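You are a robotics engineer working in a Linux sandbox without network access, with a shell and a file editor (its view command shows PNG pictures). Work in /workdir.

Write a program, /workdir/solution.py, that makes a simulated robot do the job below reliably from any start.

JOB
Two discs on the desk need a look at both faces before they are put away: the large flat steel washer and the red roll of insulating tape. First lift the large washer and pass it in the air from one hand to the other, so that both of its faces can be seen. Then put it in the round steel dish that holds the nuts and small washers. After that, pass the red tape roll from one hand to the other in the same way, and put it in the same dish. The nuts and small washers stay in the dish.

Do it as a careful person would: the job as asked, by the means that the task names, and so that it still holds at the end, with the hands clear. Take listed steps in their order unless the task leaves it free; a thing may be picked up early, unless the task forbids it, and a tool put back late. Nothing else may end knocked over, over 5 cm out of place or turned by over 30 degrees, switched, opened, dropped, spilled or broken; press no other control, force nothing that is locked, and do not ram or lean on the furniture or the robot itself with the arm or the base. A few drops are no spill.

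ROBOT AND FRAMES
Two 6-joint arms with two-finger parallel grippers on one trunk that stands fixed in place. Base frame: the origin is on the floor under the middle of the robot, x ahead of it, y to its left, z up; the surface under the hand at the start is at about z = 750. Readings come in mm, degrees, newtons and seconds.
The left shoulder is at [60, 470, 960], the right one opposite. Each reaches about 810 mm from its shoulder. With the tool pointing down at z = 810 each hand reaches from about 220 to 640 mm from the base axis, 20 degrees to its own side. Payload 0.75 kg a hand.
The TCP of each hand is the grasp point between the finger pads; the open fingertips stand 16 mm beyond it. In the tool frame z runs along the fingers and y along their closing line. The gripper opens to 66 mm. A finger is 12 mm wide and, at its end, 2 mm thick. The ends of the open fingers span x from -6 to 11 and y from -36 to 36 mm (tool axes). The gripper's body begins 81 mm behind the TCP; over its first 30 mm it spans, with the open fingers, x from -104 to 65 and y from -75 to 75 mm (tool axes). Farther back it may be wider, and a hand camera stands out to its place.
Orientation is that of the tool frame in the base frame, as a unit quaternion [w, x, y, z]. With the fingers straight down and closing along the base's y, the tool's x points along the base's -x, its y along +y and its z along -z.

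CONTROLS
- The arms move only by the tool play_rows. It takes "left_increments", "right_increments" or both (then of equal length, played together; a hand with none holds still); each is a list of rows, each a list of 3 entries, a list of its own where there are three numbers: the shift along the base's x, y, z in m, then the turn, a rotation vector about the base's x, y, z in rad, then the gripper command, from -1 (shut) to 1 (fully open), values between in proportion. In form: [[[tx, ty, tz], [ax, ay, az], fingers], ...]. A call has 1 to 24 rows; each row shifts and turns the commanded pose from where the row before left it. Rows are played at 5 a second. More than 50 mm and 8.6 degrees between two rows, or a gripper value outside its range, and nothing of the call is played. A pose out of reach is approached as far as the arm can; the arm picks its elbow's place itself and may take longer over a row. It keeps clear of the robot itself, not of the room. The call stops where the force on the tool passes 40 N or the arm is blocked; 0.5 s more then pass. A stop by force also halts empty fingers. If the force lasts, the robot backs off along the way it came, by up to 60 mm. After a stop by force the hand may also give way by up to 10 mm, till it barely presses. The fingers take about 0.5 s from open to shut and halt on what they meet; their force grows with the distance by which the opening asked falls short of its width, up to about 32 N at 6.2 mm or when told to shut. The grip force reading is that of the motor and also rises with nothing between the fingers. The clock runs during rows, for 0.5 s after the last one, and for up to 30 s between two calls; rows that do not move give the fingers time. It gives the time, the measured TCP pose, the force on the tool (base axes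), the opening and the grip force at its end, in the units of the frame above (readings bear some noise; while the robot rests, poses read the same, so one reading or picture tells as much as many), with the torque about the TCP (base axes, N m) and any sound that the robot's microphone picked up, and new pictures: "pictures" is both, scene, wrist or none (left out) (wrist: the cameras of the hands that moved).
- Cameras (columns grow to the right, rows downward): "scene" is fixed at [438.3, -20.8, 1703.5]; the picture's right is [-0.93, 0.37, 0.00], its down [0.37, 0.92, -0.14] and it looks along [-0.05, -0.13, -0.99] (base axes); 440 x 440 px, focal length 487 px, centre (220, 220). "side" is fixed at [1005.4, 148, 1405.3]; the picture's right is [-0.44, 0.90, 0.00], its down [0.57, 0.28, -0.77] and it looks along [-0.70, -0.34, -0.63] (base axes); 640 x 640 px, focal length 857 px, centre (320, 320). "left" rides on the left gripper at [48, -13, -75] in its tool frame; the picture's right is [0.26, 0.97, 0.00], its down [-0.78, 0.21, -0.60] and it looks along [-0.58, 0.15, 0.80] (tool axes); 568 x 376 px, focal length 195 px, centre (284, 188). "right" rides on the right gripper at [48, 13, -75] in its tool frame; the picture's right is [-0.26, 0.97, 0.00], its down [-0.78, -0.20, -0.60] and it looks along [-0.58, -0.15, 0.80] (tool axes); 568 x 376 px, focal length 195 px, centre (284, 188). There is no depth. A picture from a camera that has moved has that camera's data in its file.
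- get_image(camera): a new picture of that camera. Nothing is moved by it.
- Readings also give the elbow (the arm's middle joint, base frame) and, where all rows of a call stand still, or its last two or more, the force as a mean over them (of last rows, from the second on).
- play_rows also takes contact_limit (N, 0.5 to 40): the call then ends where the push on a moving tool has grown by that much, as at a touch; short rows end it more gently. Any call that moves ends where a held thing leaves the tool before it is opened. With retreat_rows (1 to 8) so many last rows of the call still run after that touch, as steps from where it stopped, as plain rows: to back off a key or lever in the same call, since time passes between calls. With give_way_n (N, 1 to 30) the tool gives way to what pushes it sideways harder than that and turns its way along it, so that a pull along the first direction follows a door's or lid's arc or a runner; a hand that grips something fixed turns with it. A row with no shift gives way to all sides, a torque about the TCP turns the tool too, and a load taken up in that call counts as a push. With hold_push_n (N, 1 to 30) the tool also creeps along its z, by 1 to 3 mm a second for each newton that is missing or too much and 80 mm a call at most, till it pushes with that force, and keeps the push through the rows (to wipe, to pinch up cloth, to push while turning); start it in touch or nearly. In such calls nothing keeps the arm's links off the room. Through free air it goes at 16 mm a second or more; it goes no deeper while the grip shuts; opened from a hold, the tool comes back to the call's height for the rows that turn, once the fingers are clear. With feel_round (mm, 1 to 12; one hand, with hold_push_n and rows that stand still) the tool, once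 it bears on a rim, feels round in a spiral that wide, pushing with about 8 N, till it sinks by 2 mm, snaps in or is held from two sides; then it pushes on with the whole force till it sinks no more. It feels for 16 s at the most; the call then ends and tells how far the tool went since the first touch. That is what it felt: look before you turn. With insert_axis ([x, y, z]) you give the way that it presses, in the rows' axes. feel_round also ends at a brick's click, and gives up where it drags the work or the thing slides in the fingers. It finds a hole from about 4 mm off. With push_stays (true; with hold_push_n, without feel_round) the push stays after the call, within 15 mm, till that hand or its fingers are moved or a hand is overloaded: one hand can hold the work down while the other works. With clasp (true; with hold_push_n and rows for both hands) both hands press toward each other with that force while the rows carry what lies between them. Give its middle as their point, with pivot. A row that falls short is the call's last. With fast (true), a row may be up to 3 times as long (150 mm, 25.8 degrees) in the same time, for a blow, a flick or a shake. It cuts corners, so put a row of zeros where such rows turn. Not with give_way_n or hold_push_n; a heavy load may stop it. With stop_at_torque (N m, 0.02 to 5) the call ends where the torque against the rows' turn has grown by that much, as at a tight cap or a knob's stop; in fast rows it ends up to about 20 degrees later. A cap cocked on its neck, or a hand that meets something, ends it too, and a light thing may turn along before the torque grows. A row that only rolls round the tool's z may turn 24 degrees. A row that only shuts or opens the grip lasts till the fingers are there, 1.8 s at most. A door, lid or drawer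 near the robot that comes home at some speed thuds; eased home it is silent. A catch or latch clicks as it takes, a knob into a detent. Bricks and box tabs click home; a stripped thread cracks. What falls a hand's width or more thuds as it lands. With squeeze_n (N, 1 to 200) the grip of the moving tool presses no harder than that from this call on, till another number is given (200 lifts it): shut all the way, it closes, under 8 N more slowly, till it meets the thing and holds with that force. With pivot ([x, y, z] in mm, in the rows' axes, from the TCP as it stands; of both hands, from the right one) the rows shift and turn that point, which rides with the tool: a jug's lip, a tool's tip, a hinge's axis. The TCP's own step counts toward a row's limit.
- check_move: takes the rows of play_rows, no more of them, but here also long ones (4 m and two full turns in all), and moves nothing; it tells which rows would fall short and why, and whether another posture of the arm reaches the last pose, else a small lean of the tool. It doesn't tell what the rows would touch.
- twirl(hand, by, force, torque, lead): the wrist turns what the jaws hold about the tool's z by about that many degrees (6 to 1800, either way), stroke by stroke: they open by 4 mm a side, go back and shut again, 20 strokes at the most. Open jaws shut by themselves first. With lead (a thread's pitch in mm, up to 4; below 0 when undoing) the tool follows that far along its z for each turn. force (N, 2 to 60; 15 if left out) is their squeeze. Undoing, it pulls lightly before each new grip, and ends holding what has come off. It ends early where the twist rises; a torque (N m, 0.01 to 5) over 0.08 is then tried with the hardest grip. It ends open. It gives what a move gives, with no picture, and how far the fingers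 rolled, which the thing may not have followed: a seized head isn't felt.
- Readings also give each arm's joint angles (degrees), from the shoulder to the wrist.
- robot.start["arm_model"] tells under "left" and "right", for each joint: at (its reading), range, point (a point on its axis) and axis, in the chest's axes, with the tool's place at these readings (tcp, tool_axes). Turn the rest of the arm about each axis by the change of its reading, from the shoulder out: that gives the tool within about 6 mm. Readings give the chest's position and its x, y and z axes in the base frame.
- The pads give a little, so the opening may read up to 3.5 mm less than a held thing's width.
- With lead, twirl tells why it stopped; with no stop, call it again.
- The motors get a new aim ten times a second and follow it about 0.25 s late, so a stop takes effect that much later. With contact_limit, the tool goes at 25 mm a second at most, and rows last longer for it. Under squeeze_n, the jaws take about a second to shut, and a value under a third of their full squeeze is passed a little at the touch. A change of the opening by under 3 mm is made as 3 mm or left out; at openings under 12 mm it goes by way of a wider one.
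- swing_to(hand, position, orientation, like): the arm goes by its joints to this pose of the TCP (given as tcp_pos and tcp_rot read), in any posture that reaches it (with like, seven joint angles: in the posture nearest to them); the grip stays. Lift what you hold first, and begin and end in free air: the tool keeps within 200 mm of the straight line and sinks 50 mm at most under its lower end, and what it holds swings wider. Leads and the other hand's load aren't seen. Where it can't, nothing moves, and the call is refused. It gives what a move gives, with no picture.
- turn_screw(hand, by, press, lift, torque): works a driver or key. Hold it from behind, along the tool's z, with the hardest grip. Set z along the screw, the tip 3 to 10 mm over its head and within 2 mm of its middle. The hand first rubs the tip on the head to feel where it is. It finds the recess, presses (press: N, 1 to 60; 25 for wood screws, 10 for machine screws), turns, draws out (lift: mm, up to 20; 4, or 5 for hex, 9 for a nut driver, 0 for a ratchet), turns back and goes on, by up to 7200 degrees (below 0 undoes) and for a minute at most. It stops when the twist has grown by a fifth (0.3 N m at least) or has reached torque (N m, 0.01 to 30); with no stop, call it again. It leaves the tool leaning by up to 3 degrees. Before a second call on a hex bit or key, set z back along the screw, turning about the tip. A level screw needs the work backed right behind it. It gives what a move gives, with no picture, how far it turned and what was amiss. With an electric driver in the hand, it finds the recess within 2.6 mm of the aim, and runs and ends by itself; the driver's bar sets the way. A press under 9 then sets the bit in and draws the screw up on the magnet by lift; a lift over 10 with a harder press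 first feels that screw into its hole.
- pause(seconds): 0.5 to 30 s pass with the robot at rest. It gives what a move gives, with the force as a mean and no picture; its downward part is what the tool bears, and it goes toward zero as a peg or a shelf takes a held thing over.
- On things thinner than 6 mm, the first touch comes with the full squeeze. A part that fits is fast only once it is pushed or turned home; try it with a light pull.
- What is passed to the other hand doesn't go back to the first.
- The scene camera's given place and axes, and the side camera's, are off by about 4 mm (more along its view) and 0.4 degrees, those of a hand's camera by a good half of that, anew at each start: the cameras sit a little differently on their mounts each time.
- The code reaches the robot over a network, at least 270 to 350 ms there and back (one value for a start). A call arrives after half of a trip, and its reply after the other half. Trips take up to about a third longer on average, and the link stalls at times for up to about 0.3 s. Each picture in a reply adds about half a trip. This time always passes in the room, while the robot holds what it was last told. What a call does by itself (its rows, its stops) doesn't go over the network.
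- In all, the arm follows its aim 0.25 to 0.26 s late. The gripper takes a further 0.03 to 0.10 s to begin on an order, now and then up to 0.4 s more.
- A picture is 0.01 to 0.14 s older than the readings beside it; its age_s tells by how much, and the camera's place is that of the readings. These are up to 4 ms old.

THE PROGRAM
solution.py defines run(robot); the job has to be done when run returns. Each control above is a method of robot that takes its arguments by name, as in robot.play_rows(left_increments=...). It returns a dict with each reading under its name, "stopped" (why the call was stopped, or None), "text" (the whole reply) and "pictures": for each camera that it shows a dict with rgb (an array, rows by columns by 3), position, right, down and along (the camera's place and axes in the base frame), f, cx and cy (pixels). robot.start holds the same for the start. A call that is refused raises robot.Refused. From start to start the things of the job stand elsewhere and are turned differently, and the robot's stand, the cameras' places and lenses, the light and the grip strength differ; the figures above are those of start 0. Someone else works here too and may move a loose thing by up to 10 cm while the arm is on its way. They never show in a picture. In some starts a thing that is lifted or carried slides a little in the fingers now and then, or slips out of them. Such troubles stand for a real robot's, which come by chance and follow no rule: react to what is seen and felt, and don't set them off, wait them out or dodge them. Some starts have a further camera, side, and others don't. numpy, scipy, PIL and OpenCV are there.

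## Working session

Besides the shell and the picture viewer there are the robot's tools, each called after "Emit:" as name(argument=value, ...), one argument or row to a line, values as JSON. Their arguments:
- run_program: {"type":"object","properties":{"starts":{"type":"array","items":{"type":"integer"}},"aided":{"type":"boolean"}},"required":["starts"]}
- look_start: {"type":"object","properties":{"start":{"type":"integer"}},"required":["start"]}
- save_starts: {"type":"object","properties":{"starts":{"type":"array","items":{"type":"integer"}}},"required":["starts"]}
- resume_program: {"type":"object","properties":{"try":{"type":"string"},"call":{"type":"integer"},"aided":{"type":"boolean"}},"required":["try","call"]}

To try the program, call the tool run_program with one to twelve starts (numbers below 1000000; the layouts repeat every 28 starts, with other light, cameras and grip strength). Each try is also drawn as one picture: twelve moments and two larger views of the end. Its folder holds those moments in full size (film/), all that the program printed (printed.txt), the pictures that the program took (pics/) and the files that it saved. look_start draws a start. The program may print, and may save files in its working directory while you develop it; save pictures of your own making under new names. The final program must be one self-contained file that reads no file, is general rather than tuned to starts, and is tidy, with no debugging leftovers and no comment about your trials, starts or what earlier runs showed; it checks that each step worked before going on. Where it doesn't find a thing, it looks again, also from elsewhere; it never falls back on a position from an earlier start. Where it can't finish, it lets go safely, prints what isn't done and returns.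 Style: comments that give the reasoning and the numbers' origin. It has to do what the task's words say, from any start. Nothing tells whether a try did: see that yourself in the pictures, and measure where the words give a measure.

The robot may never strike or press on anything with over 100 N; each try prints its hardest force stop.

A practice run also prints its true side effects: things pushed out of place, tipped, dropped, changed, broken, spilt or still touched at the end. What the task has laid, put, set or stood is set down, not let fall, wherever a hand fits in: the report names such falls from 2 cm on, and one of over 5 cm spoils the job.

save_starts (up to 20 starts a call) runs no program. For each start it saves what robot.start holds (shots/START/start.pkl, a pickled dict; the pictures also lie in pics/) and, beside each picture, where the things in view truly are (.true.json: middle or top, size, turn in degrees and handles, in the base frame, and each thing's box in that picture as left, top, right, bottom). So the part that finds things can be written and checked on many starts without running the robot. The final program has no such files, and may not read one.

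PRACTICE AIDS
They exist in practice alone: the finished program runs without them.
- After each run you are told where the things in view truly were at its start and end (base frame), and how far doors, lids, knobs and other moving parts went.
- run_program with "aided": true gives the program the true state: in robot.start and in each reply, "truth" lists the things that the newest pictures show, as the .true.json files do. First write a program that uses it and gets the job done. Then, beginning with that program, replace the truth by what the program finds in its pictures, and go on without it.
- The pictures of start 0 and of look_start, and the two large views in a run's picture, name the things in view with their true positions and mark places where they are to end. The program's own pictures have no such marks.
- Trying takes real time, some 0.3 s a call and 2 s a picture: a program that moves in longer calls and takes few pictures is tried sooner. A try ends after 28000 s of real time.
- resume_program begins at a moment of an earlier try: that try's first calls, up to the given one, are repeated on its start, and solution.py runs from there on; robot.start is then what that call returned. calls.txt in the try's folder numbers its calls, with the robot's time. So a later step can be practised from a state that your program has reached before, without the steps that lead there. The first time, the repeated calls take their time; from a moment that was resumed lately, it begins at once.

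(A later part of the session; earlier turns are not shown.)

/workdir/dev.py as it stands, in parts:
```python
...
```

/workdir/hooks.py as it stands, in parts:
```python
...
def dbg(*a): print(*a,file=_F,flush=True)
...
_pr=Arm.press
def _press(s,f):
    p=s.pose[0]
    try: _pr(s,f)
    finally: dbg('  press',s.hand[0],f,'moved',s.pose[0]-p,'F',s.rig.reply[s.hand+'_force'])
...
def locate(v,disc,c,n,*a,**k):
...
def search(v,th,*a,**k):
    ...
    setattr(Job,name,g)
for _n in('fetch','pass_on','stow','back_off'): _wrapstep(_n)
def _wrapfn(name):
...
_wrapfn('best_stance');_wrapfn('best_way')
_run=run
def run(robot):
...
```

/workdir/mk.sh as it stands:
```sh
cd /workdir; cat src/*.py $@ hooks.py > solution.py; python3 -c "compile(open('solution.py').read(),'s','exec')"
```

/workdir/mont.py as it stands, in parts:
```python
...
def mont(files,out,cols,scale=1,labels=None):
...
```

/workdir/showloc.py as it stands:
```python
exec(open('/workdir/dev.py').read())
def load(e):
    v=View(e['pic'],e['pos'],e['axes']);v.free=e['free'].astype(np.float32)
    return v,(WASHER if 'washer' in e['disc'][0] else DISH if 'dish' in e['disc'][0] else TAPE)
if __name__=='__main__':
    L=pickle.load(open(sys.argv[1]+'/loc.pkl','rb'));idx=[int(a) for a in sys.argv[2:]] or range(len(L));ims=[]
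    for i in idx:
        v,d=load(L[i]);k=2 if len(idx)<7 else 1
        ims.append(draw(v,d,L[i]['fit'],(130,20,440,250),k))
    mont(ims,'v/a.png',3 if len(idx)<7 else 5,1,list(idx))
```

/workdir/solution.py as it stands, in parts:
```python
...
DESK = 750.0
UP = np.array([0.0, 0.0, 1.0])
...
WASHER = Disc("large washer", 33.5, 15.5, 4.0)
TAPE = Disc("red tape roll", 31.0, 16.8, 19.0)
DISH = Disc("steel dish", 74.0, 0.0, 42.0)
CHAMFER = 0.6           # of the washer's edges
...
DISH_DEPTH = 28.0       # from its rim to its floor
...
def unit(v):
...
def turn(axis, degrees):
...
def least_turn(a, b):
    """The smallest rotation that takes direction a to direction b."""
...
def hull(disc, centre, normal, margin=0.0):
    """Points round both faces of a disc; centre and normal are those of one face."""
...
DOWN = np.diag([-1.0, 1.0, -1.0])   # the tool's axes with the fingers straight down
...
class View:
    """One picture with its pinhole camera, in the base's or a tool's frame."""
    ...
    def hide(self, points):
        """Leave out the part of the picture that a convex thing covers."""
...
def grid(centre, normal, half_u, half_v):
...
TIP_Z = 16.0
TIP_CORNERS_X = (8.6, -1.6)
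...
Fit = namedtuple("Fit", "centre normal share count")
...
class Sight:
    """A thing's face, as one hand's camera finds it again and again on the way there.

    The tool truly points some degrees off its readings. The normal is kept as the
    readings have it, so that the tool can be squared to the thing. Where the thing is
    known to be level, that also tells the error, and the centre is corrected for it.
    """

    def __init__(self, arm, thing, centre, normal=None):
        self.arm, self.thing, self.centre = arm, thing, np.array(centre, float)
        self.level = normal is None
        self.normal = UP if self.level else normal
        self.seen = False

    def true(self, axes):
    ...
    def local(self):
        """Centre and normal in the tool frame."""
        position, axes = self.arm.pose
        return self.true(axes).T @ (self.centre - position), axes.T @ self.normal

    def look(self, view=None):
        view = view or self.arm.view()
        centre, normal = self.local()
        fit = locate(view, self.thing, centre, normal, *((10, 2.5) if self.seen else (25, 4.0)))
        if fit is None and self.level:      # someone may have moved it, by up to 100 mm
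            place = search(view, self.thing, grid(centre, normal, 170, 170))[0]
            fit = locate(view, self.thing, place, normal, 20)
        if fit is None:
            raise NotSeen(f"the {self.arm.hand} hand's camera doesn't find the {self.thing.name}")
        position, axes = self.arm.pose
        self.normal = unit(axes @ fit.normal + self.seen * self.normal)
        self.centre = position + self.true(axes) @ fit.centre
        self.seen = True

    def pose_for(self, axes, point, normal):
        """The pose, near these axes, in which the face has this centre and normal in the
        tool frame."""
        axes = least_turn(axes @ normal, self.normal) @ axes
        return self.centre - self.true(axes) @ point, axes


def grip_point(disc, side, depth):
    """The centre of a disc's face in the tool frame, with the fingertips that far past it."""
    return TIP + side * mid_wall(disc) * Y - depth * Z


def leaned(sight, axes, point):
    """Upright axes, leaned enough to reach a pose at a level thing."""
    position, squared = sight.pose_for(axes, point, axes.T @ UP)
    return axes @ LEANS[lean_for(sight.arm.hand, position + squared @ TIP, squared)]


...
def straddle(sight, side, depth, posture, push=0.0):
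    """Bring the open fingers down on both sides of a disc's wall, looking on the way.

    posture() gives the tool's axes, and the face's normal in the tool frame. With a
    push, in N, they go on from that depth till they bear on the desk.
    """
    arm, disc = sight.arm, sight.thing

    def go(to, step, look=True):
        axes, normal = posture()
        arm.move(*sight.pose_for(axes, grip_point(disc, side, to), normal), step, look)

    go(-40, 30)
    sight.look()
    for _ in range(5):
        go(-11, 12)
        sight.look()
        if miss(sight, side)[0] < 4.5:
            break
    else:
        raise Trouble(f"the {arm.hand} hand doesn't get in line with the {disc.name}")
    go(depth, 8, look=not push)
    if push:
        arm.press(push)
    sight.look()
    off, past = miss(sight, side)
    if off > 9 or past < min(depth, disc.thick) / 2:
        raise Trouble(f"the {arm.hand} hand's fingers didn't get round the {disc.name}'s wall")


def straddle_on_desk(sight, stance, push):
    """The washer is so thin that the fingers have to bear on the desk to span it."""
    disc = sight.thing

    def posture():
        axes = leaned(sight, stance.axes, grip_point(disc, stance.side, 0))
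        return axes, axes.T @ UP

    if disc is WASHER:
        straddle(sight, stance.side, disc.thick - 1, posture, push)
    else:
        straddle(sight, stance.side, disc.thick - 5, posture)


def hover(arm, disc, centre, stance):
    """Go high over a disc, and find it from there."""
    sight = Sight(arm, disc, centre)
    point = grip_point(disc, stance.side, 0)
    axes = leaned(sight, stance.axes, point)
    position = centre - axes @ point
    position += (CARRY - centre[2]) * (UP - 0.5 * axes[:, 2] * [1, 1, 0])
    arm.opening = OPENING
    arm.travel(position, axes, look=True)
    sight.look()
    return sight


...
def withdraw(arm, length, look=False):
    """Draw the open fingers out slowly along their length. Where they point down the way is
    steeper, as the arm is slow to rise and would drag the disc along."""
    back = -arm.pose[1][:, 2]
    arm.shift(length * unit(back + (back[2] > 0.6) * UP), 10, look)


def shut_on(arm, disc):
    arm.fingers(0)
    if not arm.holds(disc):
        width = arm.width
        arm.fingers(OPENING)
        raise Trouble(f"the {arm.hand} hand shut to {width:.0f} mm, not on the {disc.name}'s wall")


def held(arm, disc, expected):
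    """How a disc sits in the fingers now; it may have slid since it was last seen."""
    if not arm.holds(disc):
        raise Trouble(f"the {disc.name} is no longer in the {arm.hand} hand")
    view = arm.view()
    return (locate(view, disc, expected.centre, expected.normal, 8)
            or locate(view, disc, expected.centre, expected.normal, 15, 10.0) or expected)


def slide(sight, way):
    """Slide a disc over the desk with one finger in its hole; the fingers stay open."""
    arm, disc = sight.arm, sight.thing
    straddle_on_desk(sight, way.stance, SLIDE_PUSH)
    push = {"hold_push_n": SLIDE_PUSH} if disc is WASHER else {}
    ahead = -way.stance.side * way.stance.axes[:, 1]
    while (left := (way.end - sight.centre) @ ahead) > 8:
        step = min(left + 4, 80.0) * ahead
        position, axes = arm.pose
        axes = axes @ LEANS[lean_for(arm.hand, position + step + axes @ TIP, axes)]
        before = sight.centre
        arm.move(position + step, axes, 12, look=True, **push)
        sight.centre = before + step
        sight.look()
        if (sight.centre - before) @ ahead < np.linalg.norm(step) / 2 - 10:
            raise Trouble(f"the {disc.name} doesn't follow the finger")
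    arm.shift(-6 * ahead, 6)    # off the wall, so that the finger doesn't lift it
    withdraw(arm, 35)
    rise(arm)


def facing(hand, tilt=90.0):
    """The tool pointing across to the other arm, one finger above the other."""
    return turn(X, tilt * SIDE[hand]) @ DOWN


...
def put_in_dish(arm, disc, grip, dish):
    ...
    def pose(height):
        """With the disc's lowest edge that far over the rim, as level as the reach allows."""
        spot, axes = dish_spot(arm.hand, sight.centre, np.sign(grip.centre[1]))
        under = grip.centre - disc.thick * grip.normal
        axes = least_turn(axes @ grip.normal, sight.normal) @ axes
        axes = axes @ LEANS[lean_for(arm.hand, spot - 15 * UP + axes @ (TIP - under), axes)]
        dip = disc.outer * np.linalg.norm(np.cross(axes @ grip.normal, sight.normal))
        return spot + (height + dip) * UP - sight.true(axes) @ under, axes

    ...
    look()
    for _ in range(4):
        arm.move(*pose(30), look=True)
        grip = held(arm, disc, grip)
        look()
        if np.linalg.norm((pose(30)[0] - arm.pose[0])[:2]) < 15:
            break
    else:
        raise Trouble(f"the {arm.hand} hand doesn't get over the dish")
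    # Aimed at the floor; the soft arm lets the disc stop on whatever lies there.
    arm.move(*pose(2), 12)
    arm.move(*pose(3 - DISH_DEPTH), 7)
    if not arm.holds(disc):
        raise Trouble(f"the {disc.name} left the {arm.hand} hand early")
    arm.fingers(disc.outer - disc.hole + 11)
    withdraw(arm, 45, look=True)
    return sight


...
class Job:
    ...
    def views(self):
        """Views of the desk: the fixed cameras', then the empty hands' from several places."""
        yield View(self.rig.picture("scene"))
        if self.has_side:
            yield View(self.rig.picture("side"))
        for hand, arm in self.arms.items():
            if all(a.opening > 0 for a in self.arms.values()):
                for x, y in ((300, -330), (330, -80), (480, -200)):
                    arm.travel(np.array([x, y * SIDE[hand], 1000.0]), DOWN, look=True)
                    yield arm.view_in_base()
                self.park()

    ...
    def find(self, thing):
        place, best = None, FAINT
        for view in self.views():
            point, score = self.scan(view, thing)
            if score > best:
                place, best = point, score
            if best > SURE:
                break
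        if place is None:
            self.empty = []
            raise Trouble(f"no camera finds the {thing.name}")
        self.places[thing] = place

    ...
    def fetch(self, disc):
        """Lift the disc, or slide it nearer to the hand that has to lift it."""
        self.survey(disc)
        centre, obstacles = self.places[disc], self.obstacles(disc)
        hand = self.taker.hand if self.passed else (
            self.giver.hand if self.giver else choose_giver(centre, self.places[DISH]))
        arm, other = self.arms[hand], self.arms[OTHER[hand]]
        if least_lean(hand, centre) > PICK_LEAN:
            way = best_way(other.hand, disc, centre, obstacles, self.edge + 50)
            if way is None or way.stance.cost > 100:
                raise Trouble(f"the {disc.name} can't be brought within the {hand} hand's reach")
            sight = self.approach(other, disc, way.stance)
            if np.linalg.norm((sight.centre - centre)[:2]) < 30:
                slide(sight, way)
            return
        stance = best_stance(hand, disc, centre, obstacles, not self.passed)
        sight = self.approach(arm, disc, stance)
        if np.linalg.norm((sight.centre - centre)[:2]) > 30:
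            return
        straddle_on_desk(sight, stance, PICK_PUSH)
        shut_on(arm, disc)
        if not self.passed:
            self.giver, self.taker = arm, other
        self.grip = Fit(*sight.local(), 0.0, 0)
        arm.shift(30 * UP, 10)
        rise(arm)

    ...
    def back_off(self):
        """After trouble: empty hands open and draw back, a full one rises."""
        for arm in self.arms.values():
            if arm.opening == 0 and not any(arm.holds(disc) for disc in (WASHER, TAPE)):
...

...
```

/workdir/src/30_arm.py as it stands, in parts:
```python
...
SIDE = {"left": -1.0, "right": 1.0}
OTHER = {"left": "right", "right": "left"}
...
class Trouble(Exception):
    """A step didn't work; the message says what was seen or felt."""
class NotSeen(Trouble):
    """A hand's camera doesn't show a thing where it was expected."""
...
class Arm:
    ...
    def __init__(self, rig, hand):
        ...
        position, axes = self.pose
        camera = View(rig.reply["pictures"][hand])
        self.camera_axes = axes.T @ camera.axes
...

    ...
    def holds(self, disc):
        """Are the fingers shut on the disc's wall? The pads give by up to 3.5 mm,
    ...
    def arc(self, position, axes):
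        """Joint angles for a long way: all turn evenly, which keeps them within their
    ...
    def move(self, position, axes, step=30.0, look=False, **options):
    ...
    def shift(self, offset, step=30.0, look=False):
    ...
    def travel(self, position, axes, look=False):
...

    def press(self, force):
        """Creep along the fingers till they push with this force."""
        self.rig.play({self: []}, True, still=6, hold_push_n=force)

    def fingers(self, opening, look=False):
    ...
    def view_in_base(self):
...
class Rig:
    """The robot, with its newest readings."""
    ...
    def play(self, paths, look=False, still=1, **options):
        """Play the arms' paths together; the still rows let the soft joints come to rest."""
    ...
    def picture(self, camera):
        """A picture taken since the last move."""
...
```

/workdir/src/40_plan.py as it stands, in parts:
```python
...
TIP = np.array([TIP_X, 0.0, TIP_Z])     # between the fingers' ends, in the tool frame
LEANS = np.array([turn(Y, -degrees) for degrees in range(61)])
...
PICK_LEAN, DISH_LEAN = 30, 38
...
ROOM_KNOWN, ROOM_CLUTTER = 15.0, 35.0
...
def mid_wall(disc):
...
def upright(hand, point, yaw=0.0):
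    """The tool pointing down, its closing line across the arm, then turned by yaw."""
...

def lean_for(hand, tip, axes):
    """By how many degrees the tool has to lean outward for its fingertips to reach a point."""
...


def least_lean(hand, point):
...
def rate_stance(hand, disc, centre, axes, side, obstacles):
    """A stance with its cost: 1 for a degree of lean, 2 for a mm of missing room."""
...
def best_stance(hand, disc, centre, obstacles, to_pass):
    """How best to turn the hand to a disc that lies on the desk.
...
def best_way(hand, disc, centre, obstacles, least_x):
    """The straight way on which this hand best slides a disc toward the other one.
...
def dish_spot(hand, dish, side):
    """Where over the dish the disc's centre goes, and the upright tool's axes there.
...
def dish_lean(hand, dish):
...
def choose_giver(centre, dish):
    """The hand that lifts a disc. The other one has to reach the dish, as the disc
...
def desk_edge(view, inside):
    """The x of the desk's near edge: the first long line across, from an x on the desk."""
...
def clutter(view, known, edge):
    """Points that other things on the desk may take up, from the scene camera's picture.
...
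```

View /workdir/v/a.png

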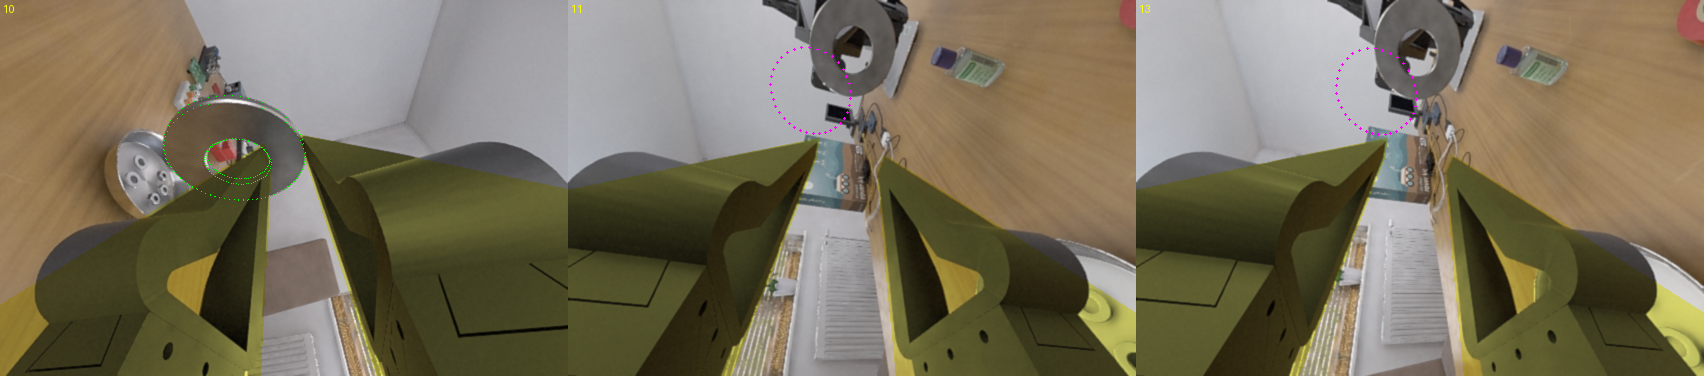

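```bash
cd /workdir && cat > t1.py <<'E'
exec(open('/workdir/showloc.py').read().split("if __name__")[0])
L=pickle.load(open('runs/013_start2/loc.pkl','rb'))
for i in range(11,len(L),2):
    v,d=load(L[i]);t=time.time();f=locate(v,d,L[i]['c'],L[i]['n'],55,6.0);print(i,L[i]['c'],f and (f.centre,np.degrees(f.normal),f.share,f.count),time.time()-t)
E
python3 t1.py; grep -A3 "pass_on" runs/013_start0/dbg.txt | cut -c1-150; grep "loc" runs/013_start0/dbg.txt | cut -c1-150 | sed -n '5,12p;26,34p'
```

```text
11 [  6.51 -35.43 104.97] (array([ 44.44,  -8.85, 112.3 ]), array([ -5.86,   3.16, -56.91]), np.float64(0.8571428571428571), 114) 0.3384222984313965
13 [  5.31 -37.16 104.24] (array([ 42.11, -10.82, 107.88]), array([ -4.37,   5.63, -56.85]), np.float64(0.8656716417910447), 116) 0.3317289352416992
15 [  7.49 -35.63 107.63] (array([ 45.31,  -7.67, 111.77]), array([-10.69,   9.73, -55.44]), np.float64(0.8560606060606061), 113) 0.29058289527893066
17 [  6.18 -33.53 106.19] (array([ 43.4 ,  -6.95, 107.09]), array([ -3.85,   9.53, -56.37]), np.float64(0.8947368421052632), 119) 0.3005228042602539
19 [  8.86 -38.41 106.05] (array([ 49.2 , -11.42, 111.59]), array([  9.29,   1.43, -56.52]), np.float64(0.937007874015748), 119) 0.2320537567138672
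21 [  4.65 -37.06 106.33] (array([ 41.17, -10.3 , 109.58]), array([ -6.36,   5.21, -56.7 ]), np.float64(0.8394160583941606), 115) 0.27956700325012207
23 [  6.63 -33.87 104.72] (array([ 44.92,  -6.22, 109.29]), array([ -8.2 ,   5.97, -56.39]), np.float64(0.8646616541353384), 115) 0.3141062259674072
25 [  8.41 -35.68 104.62] (array([ 45.11,  -9.14, 109.68]), array([ -6.97,   5.31, -56.62]), np.float64(0.8320610687022901), 109) 0.2982511520385742
27 [  2.88 -38.17 106.  ] (array([ 42.18, -10.5 , 111.4 ]), array([ -4.91,   6.07, -56.76]), np.float64(0.8222222222222222), 111) 0.27968621253967285
29 [  5.23 -39.94 103.23] (array([ 42.33, -13.22, 107.55]), array([ -0.63,   6.52, -56.92]), np.float64(0.8872180451127819), 118) 0.3028287887573242
== pass_on large washer t24
  tr l t29 [ 445.2   17.5 1008.3] err [ 2.3 -2.4  3. ] [3.3 2.5 2.3] F [ 14 -11  -9] w 18.5 q [ 39  28 102 136  53 -55] tilt 93
  loc 4 washer guess [ 8.7 25.2 12.9] [-14.6   0.4] fit [ 3.1 24.5 14.6] [-12.    0.6] 0.94 78
  tr r t34 [ 446.7 -112.6  970.4] err [ 3.6 -2.1 -7.4] [-0.9  1.4 -0.5] F [-11  -7   4] w 35.0 q [ 22  29 106 106  69 -46] tilt 85
--
== pass_on red tape roll t116
  tr l t121 [ 441.3    4.8 1009.2] err [ 2.1 -2.8 -0.7] [1.5 2.  2.3] F [ 16 -11  -8] w 12.6 q [ 36  34  94 123  63 -46] tilt 96
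  loc 24 e roll guess [ 1.4 24.6  1.6] [-2.6 -0.3] fit [ 1.9 23.4  5.4] [-5.1 -1.9] 0.96 81
  tr r t126 [ 430.1 -131.7  970.4] err [ 1.2 -3.3 -7.9] [-1.1  1.4 -0.6] F [ 2 -1  6] w 35.3 q [ 22  24 116 111  67 -52] tilt 85
  loc 4 washer guess [ 8.7 25.2 12.9] [-14.6   0.4] fit [ 3.1 24.5 14.6] [-12.    0.6] 0.94 78
  loc 5 washer guess [  8.8  33.8 106.8] [-8.4 -0.8] fit [ -3.7  45.3 115.1] [-12.7   2.8] 0.93 134
  loc 6 washer guess [ 4.3 27.1 54.7] [-8.  -0.4] fit [ 4.5 26.9 55.4] [-9.  -0.8] 0.93 117
  loc 7 washer guess [ 2.2 25.6 25.8] [-8.3  0.1] fit [ 2.3 25.6 26.9] [-8.  -0.6] 0.91 101
  loc 8 washer guess [ 4.1 24.6  7.1] [-8.  0.] fit [ 4.  25.6  7.6] [-6.7 -0.3] 0.95 100
  loc 9 washer guess [ 4.2 23.9  7.2] [-7.2  0.1] fit [ 2.7 23.8  8.6] [-5.2 -0.8] 0.98 80
  loc 10 l dish guess [  6.9  11.8 125.3] [-15.1  -0. ] fit [  0.4   1.8 122.2] [-13.4  -0.6] 1.0 70
  loc 11 washer guess [ 2.7 23.8  8.6] [-5.2 -0.8] fit [ 2.7 23.9  8.6] [-4.8 -0.2] 0.96 79
  loc 25 e roll guess [  6.8  34.4 107.7] [-8.5 -1.1] fit [ -4.4  47.2 118.5] [-11.6   1.4] 0.97 140
  loc 26 e roll guess [ 5.  24.5 55.5] [-7.9  0.2] fit [ 5.4 24.7 56.3] [-7.7  0.6] 0.97 121
  loc 27 e roll guess [ 2.9 24.5 26.3] [-7.6 -0.1] fit [ 3.2 24.8 26.4] [-7.3  0.3] 0.96 110
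  loc 28 e roll guess [ 4.4 24.9  2.3] [-8.2 -0.4] fit [ 4.3 25.5  2.5] [-8.1  0. ] 0.93 100
  loc 29 e roll guess [ 4.1 23.7  1.9] [-8.1  0.2] fit [ 1.8 23.6  2.9] [-7.6 -0.2] 0.97 87
  loc 30 l dish guess [  5.   11.5 131.7] [-15.1   0.6] fit [ -1.9   0.6 129. ] [-13.7   0.8] 1.0 82
  loc 31 e roll guess [ 1.8 23.6  2.9] [-7.6 -0.2] fit [ 1.9 23.6  3. ] [-7.8 -0.1] 0.99 89
  loc 32 l dish guess [-4.7 12.1 58.8] [-15.9  -0.3] fit [-6.  13.2 60.7] [-15.6  -0. ] 1.0 60
```

```bash
cd /workdir && ls runs/013_start0/pics/*.png | xargs -n1 basename | tr '\n' ' '; grep -n "" runs/013_start0/dbg.txt | sed -n '38,58p' | cut -c1-170
```

```text
000_left.png 000_right.png 000_scene.png 000_side.png 002_scene.png 003_left.png 005_left.png 006_left.png 009_left.png 014_left.png 016_right.png 017_right.png 019_right.png 020_right.png 027_right.png 028_right.png 029_right.png 035_right.png 039_scene.png 040_right.png 041_right.png 043_right.png 044_right.png 045_right.png 047_right.png 048_right.png 055_scene.png 056_left.png 058_left.png 059_left.png 060_left.png 065_left.png 067_right.png 068_right.png 070_right.png 071_right.png 077_right.png 079_right.png 080_right.png 085_right.png 38:  fingers l 32.0 -> 31.5 gf 0.0 moved [ 0.  -0.1  0.6] F [3.3, -3.5, -6.2]
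39:  mo l t45 [ 426.7   83.9 1009.2] err [-0.6 -2.   6.7] [-0.9 -0.5 -0.1] F [ 12 -11  -6] w 31.5 q [ 33  20 117 133  61 -57] tilt 94
40:  loc 9 washer guess [ 4.2 23.9  7.2] [-7.2  0.1] fit [ 2.7 23.8  8.6] [-5.2 -0.8] 0.98 80
41:== stow large washer t50
42:  tr r t55 [ 594.  -152.7  915.2] err [-9.4 -5.6 -0.5] [-0.4  2.1  1.7] F [-21 -14   0] w 18.5 q [30 46 47  1 72 -3] tilt 15
43:  loc 10 l dish guess [  6.9  11.8 125.3] [-15.1  -0. ] fit [  0.4   1.8 122.2] [-13.4  -0.6] 1.0 70
44:    at [ 607.8 -142.4  795.8] [-1.1 -1.5]
45:  mo r t57 [ 601.4 -161.   844.9] err [-2.9 -1.3 -1.2] [-0.5  0.2  0.1] F [2 1 5] w 18.5 q [30 51 52  0 61 -1] tilt 16
46:  loc 11 washer guess [ 2.7 23.8  8.6] [-5.2 -0.8] fit [ 2.7 23.9  8.6] [-4.8 -0.2] 0.96 79
47:  loc 12 l dish guess [-5.4 13.2 50.7] [-14.6  -1.1] fit [-7.2 14.4 54. ] [-15.7  -0.1] 0.98 65
48:    at [ 609.5 -139.5  793.4] [-0.9 -0.8]
49:  mo r t58 [ 602.5 -158.8  815.3] err [-1.9  0.  -1.5] [ 0.3  0.2 -0.1] F [3 3 4] w 18.5 q [30 53 54  1 55 -2] tilt 18
50:  mo r t60 [ 602.5 -158.8  788.3] err [ 0.4 -0.8  1.9] [ 0.1 -0.1  0. ] F [-14  -8   3] w 18.5 q [30 55 54  1 52 -2] tilt 18
51:  fingers r 29.0 -> 29.4 gf 0.0 moved [0.1 0.4 0.2] F [-2.0, -0.6, 0.0]
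52:  mo r t65 [ 596.9 -162.9  834.8] err [-0.  -1.6 -7.1] [-0.7  0.7  0. ] F [23 13 -5] w 29.4 q [30 51 55  0 56 -2] tilt 17
53:  mo r t67 [ 596.9 -164.5  911. ] err [2.6 0.1 2. ] [ 0.2 -0.8 -0.5] F [ 2  0 -7] w 29.4 q [30 47 47  0 68 -1] tilt 18
54:== fetch red tape roll t67
55:  search e roll 440 [ 426. -214.  769.] 0.193
56:  search l dish 440 [ 600. -134.  792.] 0.155
57:  plan best_way right yaw 23 side -1 cost 0 [344.  -20.7 769. ]
58:  tr r t76 [ 419.9 -190.6  911. ] err [ 1.8 -3.2 -4.6] [-0.6 -0.1 -0.4] F [-6 -6  2] w 35.3 q [38 24 87  0 70 15] tilt 1
```

```bash
cd /workdir && python3 - <<'E'
import cv2,numpy as np
from mont import mont
P='runs/013_start0/pics/'
ims=[cv2.resize(cv2.imread(P+f)[0:260,130:440,::-1].copy(),None,fx=2,fy=2,interpolation=cv2.INTER_CUBIC) for f in('035_right.png','085_right.png')]
mont(ims,'v/a.png',2,1,[0,1])
E
```

```text
(no output)
```

View /workdir/v/a.png

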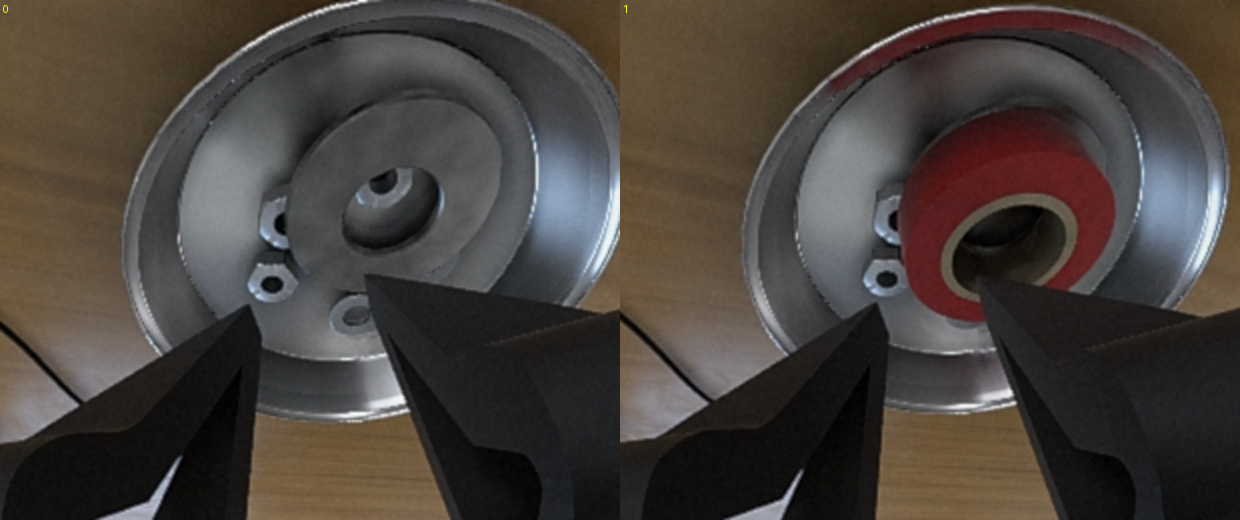

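```bash
cd /workdir && cat > src/50_skills.py <<'E'


# --------------------------------------------------------------------- skills
OPENING = 35.0          # leaves 8 mm or more on either side of a wall
CARRY = DESK + 145.0    # fingertips this high pass over all that stands on the desk
# Pushes on the desk, in N: firm to take the washer, light to slide along. With the
# joints' friction on top, both stay under the 40 N that stop a move.
PICK_PUSH, SLIDE_PUSH = 6.0, 3.0


class Sight:
    """A thing's face, as one hand's camera finds it again and again on the way there.

    The tool truly points some degrees off its readings. The normal is kept as the
    readings have it, so that the tool can be squared to the thing. Where the thing is
    known to be level, that also tells the error, and the centre is corrected for it.
    """

    def __init__(self, arm, thing, centre, normal=None):
        self.arm, self.thing, self.centre = arm, thing, np.array(centre, float)
        self.level = normal is None
        self.normal = UP if self.level else normal
        self.seen = False

    def true(self, axes):
        return least_turn(self.normal, UP) @ axes if self.level else axes

    def local(self):
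        """Centre and normal in the tool frame."""
        position, axes = self.arm.pose
        return self.true(axes).T @ (self.centre - position), axes.T @ self.normal

    def look(self, view=None):
        view = view or self.arm.view()
        centre, normal = self.local()
        # At first the errors of one arm count, or of both where the other holds the thing.
        spread, lean = (12, 2.5) if self.seen else (25, 4.0) if self.level else (55, 5.0)
        fit = locate(view, self.thing, centre, normal, spread, lean)
        if fit is None and self.level:      # someone may have moved it, by up to 100 mm
            place = search(view, self.thing, grid(centre, normal, 170, 170))[0]
            fit = locate(view, self.thing, place, normal, 20)
        elif fit is None:
            fit = locate(view, self.thing, centre, normal, 40, 10.0)
        if fit is None:
            raise NotSeen(f"the {self.arm.hand} hand's camera doesn't find the {self.thing.name}")
        position, axes = self.arm.pose
        before = self.centre
        self.normal = unit(axes @ fit.normal + self.seen * self.normal)
        self.centre = position + self.true(axes) @ fit.centre
        # The way and the hand's turn were chosen for the old place.
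        if self.level and np.linalg.norm((self.centre - before)[:2]) > (25 if self.seen else 40):
            raise Trouble(f"the {self.thing.name} is not where it was")
        self.seen = True

    def pose_for(self, axes, point, normal):
        """The pose, near these axes, in which the face has this centre and normal in the
        tool frame."""
        axes = least_turn(axes @ normal, self.normal) @ axes
        return self.centre - self.true(axes) @ point, axes


def grip_point(disc, side, depth):
    """The centre of a disc's face in the tool frame, with the fingertips that far past it."""
    return TIP + side * mid_wall(disc) * Y - depth * Z


def depth_in(centre, normal):
    """How far the fingertips are past a face that is given in the tool frame."""
    return (centre - TIP) @ normal / -normal[2]


def leaned(sight, axes, point):
    """Upright axes, leaned enough to reach a pose at a level thing."""
    position, squared = sight.pose_for(axes, point, axes.T @ UP)
    return axes @ LEANS[lean_for(sight.arm.hand, position + squared @ TIP, squared)]


def straddle(sight, side, depth, posture, push=0.0):
    """Bring the open fingers down on both sides of a disc's wall, looking on the way.

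    posture() gives the tool's axes, and the face's normal in the tool frame. With a
    push, the fingers go on from that depth till they bear on the desk.
    """
    arm, disc = sight.arm, sight.thing

    def go(to, step, look=True):
        axes, normal = posture()
        arm.move(*sight.pose_for(axes, grip_point(disc, side, to), normal), step, look)

    def off_line():
        centre, normal = sight.local()
        return abs(centre - grip_point(disc, side, depth_in(centre, normal)))[:2].max()

    go(-40, 30)
    sight.look()
    for _ in range(5):
        go(-11, 12)
        sight.look()
        if off_line() < 4.5:    # half of the room that the fingers have
            break
    else:
        raise Trouble(f"the {arm.hand} hand doesn't get in line with the {disc.name}")
    go(depth, 8, look=not push)
    if push:
        arm.press(push)
    sight.look()
    if off_line() > 9 or depth_in(*sight.local()) < min(depth, disc.thick) / 2:
        raise Trouble(f"the {arm.hand} hand's fingers didn't get round the {disc.name}'s wall")


def straddle_on_desk(sight, stance, push):
    """The washer is so thin that the fingers have to bear on the desk to span it."""
    disc = sight.thing

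    def posture():
        axes = leaned(sight, stance.axes, grip_point(disc, stance.side, 0))
        return axes, axes.T @ UP

    if disc is WASHER:
        straddle(sight, stance.side, disc.thick - 1, posture, push)
    else:
        straddle(sight, stance.side, disc.thick - 5, posture)


def hover(arm, disc, centre, stance):
    """Go high over a disc, and find it from there."""
    sight = Sight(arm, disc, centre)
    point = grip_point(disc, stance.side, 0)
    axes = leaned(sight, stance.axes, point)
    position = centre - axes @ point
    position += (CARRY - centre[2]) * (UP - 0.5 * axes[:, 2] * [1, 1, 0])
    arm.opening = OPENING
    arm.travel(position, axes, look=True)
    sight.look()
    return sight


def rise(arm, look=False):
    position, axes = arm.pose
    if position[2] < CARRY:
        arm.move(np.array([*position[:2], CARRY + TIP_Z]), axes, look=look)


def withdraw(arm, length, look=False):
    """Draw the open fingers out slowly along their length. Where they point down the way is
    steeper, as the arm is slow to rise and would drag the disc along."""
    back = -arm.pose[1][:, 2]
    arm.shift(length * unit(back + (back[2] > 0.6) * UP), 10, look)


def shut_on(arm, disc):
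    arm.fingers(0)
    if not arm.holds(disc):
        width = arm.width
        arm.fingers(OPENING)
        raise Trouble(f"the {arm.hand} hand shut to {width:.0f} mm, not on the {disc.name}'s wall")


def held(arm, disc, expected):
    """How a disc sits in the fingers now; it may have slid since it was last seen."""
    if not arm.holds(disc):
        raise Trouble(f"the {disc.name} is no longer in the {arm.hand} hand")
    view = arm.view()
    return (locate(view, disc, expected.centre, expected.normal, 8)
            or locate(view, disc, expected.centre, expected.normal, 15, 10.0) or expected)


def barely_held(grip):
    """Does even the deeper corner of the fingertips have under 1.2 mm beyond the chamfer?"""
    corner = np.ptp(TIP_CORNERS_X) / 2 * abs(grip.normal[0] / grip.normal[2])
    return depth_in(grip.centre, grip.normal) + corner < CHAMFER + 1.2


def lay_down(arm, disc, grip, centre, axes):
    """Lay a held disc flat on the desk, with its upper face at a place, and let go."""
    axes = least_turn(axes @ grip.normal, UP) @ axes
    position = centre - axes @ grip.centre
    arm.travel(np.array([*position[:2], CARRY + TIP_Z]), axes)
    arm.move(position + 25 * UP, axes)      # more than the readings can be off
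    arm.press(SLIDE_PUSH, seconds=3.5)
    arm.fingers(OPENING)
    withdraw(arm, 35)
    rise(arm)


def slide(sight, way):
    """Slide a disc over the desk with one finger in its hole; the fingers stay open."""
    arm, disc = sight.arm, sight.thing
    straddle_on_desk(sight, way.stance, SLIDE_PUSH)
    push = {"hold_push_n": SLIDE_PUSH} if disc is WASHER else {}
    ahead = -way.stance.side * way.stance.axes[:, 1]
    while (left := (way.end - sight.centre) @ ahead) > 8:
        step = min(left + 4, 80.0) * ahead
        position, axes = arm.pose
        axes = axes @ LEANS[lean_for(arm.hand, position + step + axes @ TIP, axes)]
        before = sight.centre
        arm.move(position + step, axes, 12, look=True, **push)
        sight.centre = before + arm.pose[0] - position
        sight.look()
        if (sight.centre - before) @ ahead < np.linalg.norm(step) / 3:
            break                   # the next look at the desk tells how far it has come
    arm.shift(-6 * ahead, 6)        # off the wall, so that the finger doesn't lift it
    withdraw(arm, 35)
    rise(arm)


def facing(hand, tilt=90.0):
    """The tool pointing across to the other arm, one finger above the other."""
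    return turn(X, tilt * SIDE[hand]) @ DOWN


def offer(giver, disc, grip, spot):
    """Hold a disc out on edge, so that each hand's camera gets to see one of its faces.

    The fingers point a little upward, so that the ring's weight keeps it on them.
    """
    axes = facing(giver.hand, 97.0)
    axes = least_turn(axes @ grip.normal, -axes[:, 2]) @ axes
    giver.travel(spot - axes @ grip.centre, axes, look=True)
    return held(giver, disc, grip)


def take(taker, giver, disc, grip, lean):
    """Shut the taker on the free wall of an offered disc, leaning to it by so many degrees."""
    position, axes = giver.pose
    normal = -axes @ grip.normal
    sight = Sight(taker, disc, position + axes @ grip.centre + disc.thick * normal, normal)
    # The hands' y axes are opposed, so the same side gives the taker the other wall.
    side = np.sign(grip.centre[1])
    posture = facing(taker.hand), -LEANS[lean].T @ Z
    taker.opening = OPENING
    taker.travel(*sight.pose_for(posture[0], grip_point(disc, side, -90), posture[1]), look=True)
    sight.look()
    straddle(sight, side, 10 if disc is WASHER else 13, lambda: posture)
    shut_on(taker, disc)
    return Fit(*sight.local(), 0.0, 0)


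def put_in_dish(sight, disc, grip):
    """Lower a held disc into the dish, with a look at the rim from two heights, and let go.

    Returns where its upper face was then, as the readings have it.
    """
    arm = sight.arm

    def pose(height):
        """With the disc's lowest edge that far over the rim, as level as the reach allows."""
        spot, axes = dish_spot(arm.hand, sight.centre, np.sign(grip.centre[1]))
        under = grip.centre - disc.thick * grip.normal
        axes = least_turn(axes @ grip.normal, sight.normal) @ axes
        axes = axes @ LEANS[lean_for(arm.hand, spot - 15 * UP + axes @ (TIP - under), axes)]
        dip = disc.outer * np.linalg.norm(np.cross(axes @ grip.normal, sight.normal))
        return spot + (height + dip) * UP - sight.true(axes) @ under, axes

    def look():
        view = arm.view()
        view.hide(hull(disc, grip.centre, grip.normal, 2.0))
        sight.look(view)

    arm.travel(*pose(CARRY - sight.centre[2]), look=True)
    look()
    for _ in range(4):
        arm.move(*pose(30), look=True)
        grip = held(arm, disc, grip)
        look()
        if np.linalg.norm((pose(30)[0] - arm.pose[0])[:2]) < 15:
            break
    else:
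        raise Trouble(f"the {arm.hand} hand doesn't get over the dish")
    # Aimed at the floor; the soft arm lets the disc stop on whatever lies there.
    arm.move(*pose(2), 12)
    arm.move(*pose(3 - DISH_DEPTH), 7)
    if not arm.holds(disc):
        raise Trouble(f"the {disc.name} left the {arm.hand} hand early")
    arm.fingers(disc.outer - disc.hole + 11)
    withdraw(arm, 45, look=True)


def seen_in_dish(sight, disc):
    """Does the hand's camera show the disc lying inside the dish's rim?"""
    view = sight.arm.view()
    sight.look(view)
    rim, normal = sight.local()
    # The nuts hold it some 7 mm off the floor.
    fit = locate(view, disc, rim + (7 + disc.thick - DISH_DEPTH) * normal, normal, 35, 8.0)
    return bool(fit and np.linalg.norm(np.cross(fit.centre - rim, normal)) < DISH.outer - disc.outer
                and (fit.centre - rim) @ normal < disc.thick)
E
python3 - <<'E'
s=open('/workdir/src/50_skills.py').read()
s=s.replace('''from two heights, and let go.

    Returns where its upper face was then, as the readings have it.
    """''','''from two heights, and let go."""''')
open('/workdir/src/50_skills.py','w').write(s)
s=open('/workdir/src/30_arm.py').read()
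s=s.replace('''    def press(self, force):
        """Creep along the fingers till they push with this force."""
        self.rig.play({self: []}, True, still=6, hold_push_n=force)''','''    def press(self, force, seconds=1.2):
        """Creep along the fingers till they push with this force."""
        self.rig.play({self: []}, True, still=round(5 * seconds), hold_push_n=force)''')
open('/workdir/src/30_arm.py','w').write(s)
s=open('/workdir/hooks.py').read()
s=s.replace("def _press(s,f):","def _press(s,f,**k):").replace("_pr(s,f)","_pr(s,f,**k)")
s=s.replace("for _n in('fetch','pass_on','stow','back_off')","for _n in('fetch','pass_on','stow','back_off','let_go')")
s=s.replace("_run=run","""_sid=seen_in_dish
def seen_in_dish(*a):
    r=_sid(*a);dbg('== indish',r);return r
_ld=lay_down
def lay_down(*a):
    dbg('== lay_down');return _ld(*a)
_run=run""")
open('/workdir/hooks.py','w').write(s)
E
cat > src/60_job.py <<'E'


# -------------------------------------------------------------------- the job
SURE, FAINT = 0.11, 0.06    # search scores: a clear find, and the least worth a closer look
ROUNDS = 24                 # of steps for one disc; it takes three or four if all goes well


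class Lost(Trouble):
    """No camera shows a thing anywhere on the desk."""


class Job:
    """Each round takes the step that fits what the hands hold, so that after any
    trouble the work goes on from the true state of things."""

    def __init__(self, robot):
        self.rig = Rig(robot)
        self.arms = self.rig.arms
        self.has_side = "side" in robot.start["pictures"]
        self.places = {}        # centres of the upper faces of the things on the desk
        self.empty = []         # things with places where a closer look didn't find them
        self.edge = self.clutter = None
        self.done = []
        self.begin()

    def begin(self):
        self.giver = self.taker = self.grip = None
        self.passed = False     # the taker has had the disc; it never goes back to the giver
        self.released = False   # the disc has been let go inside the dish
        self.dish_known = False

    # ---- looking
    def parked(self, arm):
        return np.linalg.norm(arm.pose[0] - parking(arm.hand)) < 30

    def park(self, *arms):
        """Take these hands, or all empty ones, out of the way and out of the cameras' view."""
        arms = arms or [arm for arm in self.arms.values() if arm.opening > 0]
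        paths = {arm: arm.arc(parking(arm.hand), DOWN) for arm in arms if not self.parked(arm)}
        if paths:
            self.rig.play(paths)

    def views(self):
        """Views of the desk: the fixed cameras', then the empty hands' from several places."""
        yield View(self.rig.picture("scene"))
        if self.has_side:
            yield View(self.rig.picture("side"))
        for hand, arm in self.arms.items():
            if arm.opening > 0:
                for x, y in ((300, -330), (330, -80), (480, -200)):
                    arm.travel(np.array([x, y * SIDE[hand], 1000.0]), DOWN, look=True)
                    yield arm.view_in_base()
                self.park()

    def scan(self, view, thing):
        points = grid(np.array([480.0, 0.0, DESK + thing.thick]), UP, 320, 600)
        return search(view, thing, points, [p for t, p in self.empty if t is thing])

    def find(self, thing):
        place, best = None, FAINT
        for view in self.views():
            point, score = self.scan(view, thing)
            if score > best:
                place, best = point, score
            if best > SURE:
                break
        self.park()
        if place is None:
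            self.empty = []
            raise Lost(f"no camera finds the {thing.name}")
        self.places[thing] = place

    def survey(self, disc):
        self.park()
        scene = View(self.rig.picture("scene"))
        self.places = {}
        for other in (WASHER, TAPE):
            if other is not disc and other not in self.done:
                point, score = self.scan(scene, other)
                if score > FAINT:
                    self.places[other] = point
        self.find(DISH)
        self.dish_known = True
        self.find(disc)
        if self.edge is None:
            self.edge = desk_edge(scene, min(place[0] for place in self.places.values()))
        self.clutter = clutter(scene, self.places, self.edge)

    def obstacles(self, disc):
        rows = [np.insert(hull(thing, place, UP), 3, ROOM_KNOWN, axis=1)
                for thing, place in self.places.items() if thing is not disc]
        return np.vstack(rows + [np.insert(self.clutter, 3, ROOM_CLUTTER, axis=1)])

    def approach(self, arm, disc, stance):
        try:
            return hover(arm, disc, self.places[disc], stance)
        except NotSeen:
            self.empty.append((disc, self.places[disc]))
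            raise

    # ---- the steps
    def fetch(self, disc):
        """Lift the disc, or slide it nearer to the hand that has to lift it."""
        try:
            self.survey(disc)
            inside = np.linalg.norm((self.places[disc] - self.places[DISH])[:2]) < 45
        except Lost:
            if DISH not in self.places or not (self.released or self.look_in_dish(disc)):
                raise
            inside = True       # steel on steel doesn't show from afar
        if inside and self.passed:
            self.done.append(disc)
            return
        if inside:
            raise Lost(f"the {disc.name} lies in the dish without having been passed")
        self.released = False
        centre, obstacles = self.places[disc], self.obstacles(disc)
        arm = (self.taker if self.passed else self.giver) or self.arms[
            choose_giver(centre, self.places[DISH])]
        other = self.arms[OTHER[arm.hand]]
        if least_lean(arm.hand, centre) > PICK_LEAN:
            way = best_way(other.hand, disc, centre, obstacles, self.edge + 50)
            if way is None or way.stance.cost > 100:
                raise Lost(f"the {disc.name} can't be brought within the {arm.hand} hand's reach")
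            slide(self.approach(other, disc, way.stance), way)
            return
        stance = best_stance(arm.hand, disc, centre, obstacles, not self.passed)
        sight = self.approach(arm, disc, stance)
        straddle_on_desk(sight, stance, PICK_PUSH)
        shut_on(arm, disc)
        if not self.passed:
            self.giver, self.taker = arm, other
        self.grip = Fit(*sight.local(), 0.0, 0)
        arm.shift(30 * UP, 10)
        rise(arm, look=True)
        self.grip = held(arm, disc, self.grip)
        if barely_held(self.grip):
            print(f"The {disc.name} has slid in the fingers; it is laid down and taken anew.")
            lay_down(arm, disc, self.grip, sight.centre, arm.pose[1])

    def look_in_dish(self, disc):
        dish = self.places[DISH]
        arm = self.arms[min(SIDE, key=lambda hand: dish_lean(hand, dish))]
        axes = upright(arm.hand, dish) @ LEANS[dish_lean(arm.hand, dish)]
        arm.travel(dish + (CARRY - dish[2]) * UP, axes, look=True)
        sight = Sight(arm, DISH, dish)
        sight.look()
        arm.move(sight.centre + 45 * UP, axes, look=True)
        seen = seen_in_dish(sight, disc)
        rise(arm)
        return seen

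    def pass_on(self, disc):
        dish = self.places[DISH]
        # Over the desk between its edge and the dish, with the hands' bodies over all clutter.
        spot = np.array([np.clip(dish[0] - 130, 400, 440), 0.0, 985.0])
        self.grip = offer(self.giver, disc, self.grip, spot)
        # The taker takes half of the lean that the dish will ask for into its grip.
        lean = min(dish_lean(self.taker.hand, dish) // 2, 18)
        self.grip = take(self.taker, self.giver, disc, self.grip, lean)
        self.passed = True
        self.giver.fingers(OPENING - 3)
        withdraw(self.giver, 70)
        self.park()

    def stow(self, disc):
        arm = self.taker
        self.grip = held(arm, disc, self.grip)
        if not self.dish_known:
            self.park(*self.arms.values())
            self.find(DISH)
        self.dish_known = False     # should this step fail, the dish is looked for anew
        sight = Sight(arm, DISH, self.places[DISH])
        put_in_dish(sight, disc, self.grip)
        self.released = True
        seen = seen_in_dish(sight, disc)
        rise(arm)
        if seen:
            self.done.append(disc)

    def back_off(self):
        """After trouble: empty hands open and draw back, a full one rises."""
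        for arm in self.arms.values():
            if arm.opening == 0 and not any(arm.holds(disc) for disc in (WASHER, TAPE)):
                arm.opening = OPENING
            if arm.opening > 0 and not self.parked(arm):
                arm.fingers(arm.opening)
                withdraw(arm, 60)
        for arm in self.arms.values():
            rise(arm)
        self.park()

    def put_away(self, disc):
        self.begin()
        trouble, losses = False, 0
        for _ in range(ROUNDS):
            try:
                if trouble:
                    self.back_off()
                    trouble = False
                if self.passed and self.taker.holds(disc):
                    self.stow(disc)
                elif self.giver and self.giver.holds(disc):
                    self.pass_on(disc)
                else:
                    self.fetch(disc)
            except Trouble as what:
                print(f"With the {disc.name}: {what}.")
                trouble, losses = True, losses + isinstance(what, Lost)
            if disc in self.done or losses == 2:
                break
        return disc in self.done

    def let_go(self, disc):
        """Lay a disc that is still held on a free part of the desk, and clear the hands."""
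        self.back_off()
        for hand, arm in self.arms.items():
            if arm.holds(disc):
                side, obstacles = np.sign(self.grip.centre[1]), self.obstacles(disc)

                def cost(place):
                    gap = np.linalg.norm((obstacles[:, :3] - place)[:, :2], axis=1).min(initial=99)
                    stance = rate_stance(hand, disc, place, upright(hand, place), side, obstacles)
                    return stance.cost + 2 * max(disc.outer + ROOM_CLUTTER - gap, 0)

                place = min((np.array([self.edge + x, y * SIDE[hand], DESK + disc.thick])
                             for x in (90, 130, 170) for y in range(-120, -400, -40)), key=cost)
                lay_down(arm, disc, self.grip, place, upright(hand, place))
        self.park()


def run(robot):
    job = Job(robot)
    failed = next((disc for disc in (WASHER, TAPE) if not job.put_away(disc)), None)
    for _ in range(3):
        try:
            if failed:
                job.let_go(failed)
            job.park()
            break
        except Trouble as what:
            print(f"While clearing the hands: {what}.")
    for disc in (WASHER, TAPE):
        print(f"The {disc.name} " + ("was passed and lies in the dish." if disc in job.done
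                                     else "is NOT put away."))
E
python3 - <<'E'
s=open('/workdir/src/40_plan.py').read()
s=s.replace('''def lean_for(''','''def parking(hand):
    """A place for the TCP that is out of the fixed cameras' view of the desk's middle."""
    return np.array([330.0, -540.0 * SIDE[hand], 1020.0])


def lean_for(''',1)
open('/workdir/src/40_plan.py','w').write(s)
E
bash mk.sh; python3 -m pyflakes solution.py 2>/dev/null | head
```

```text
(no output)
```

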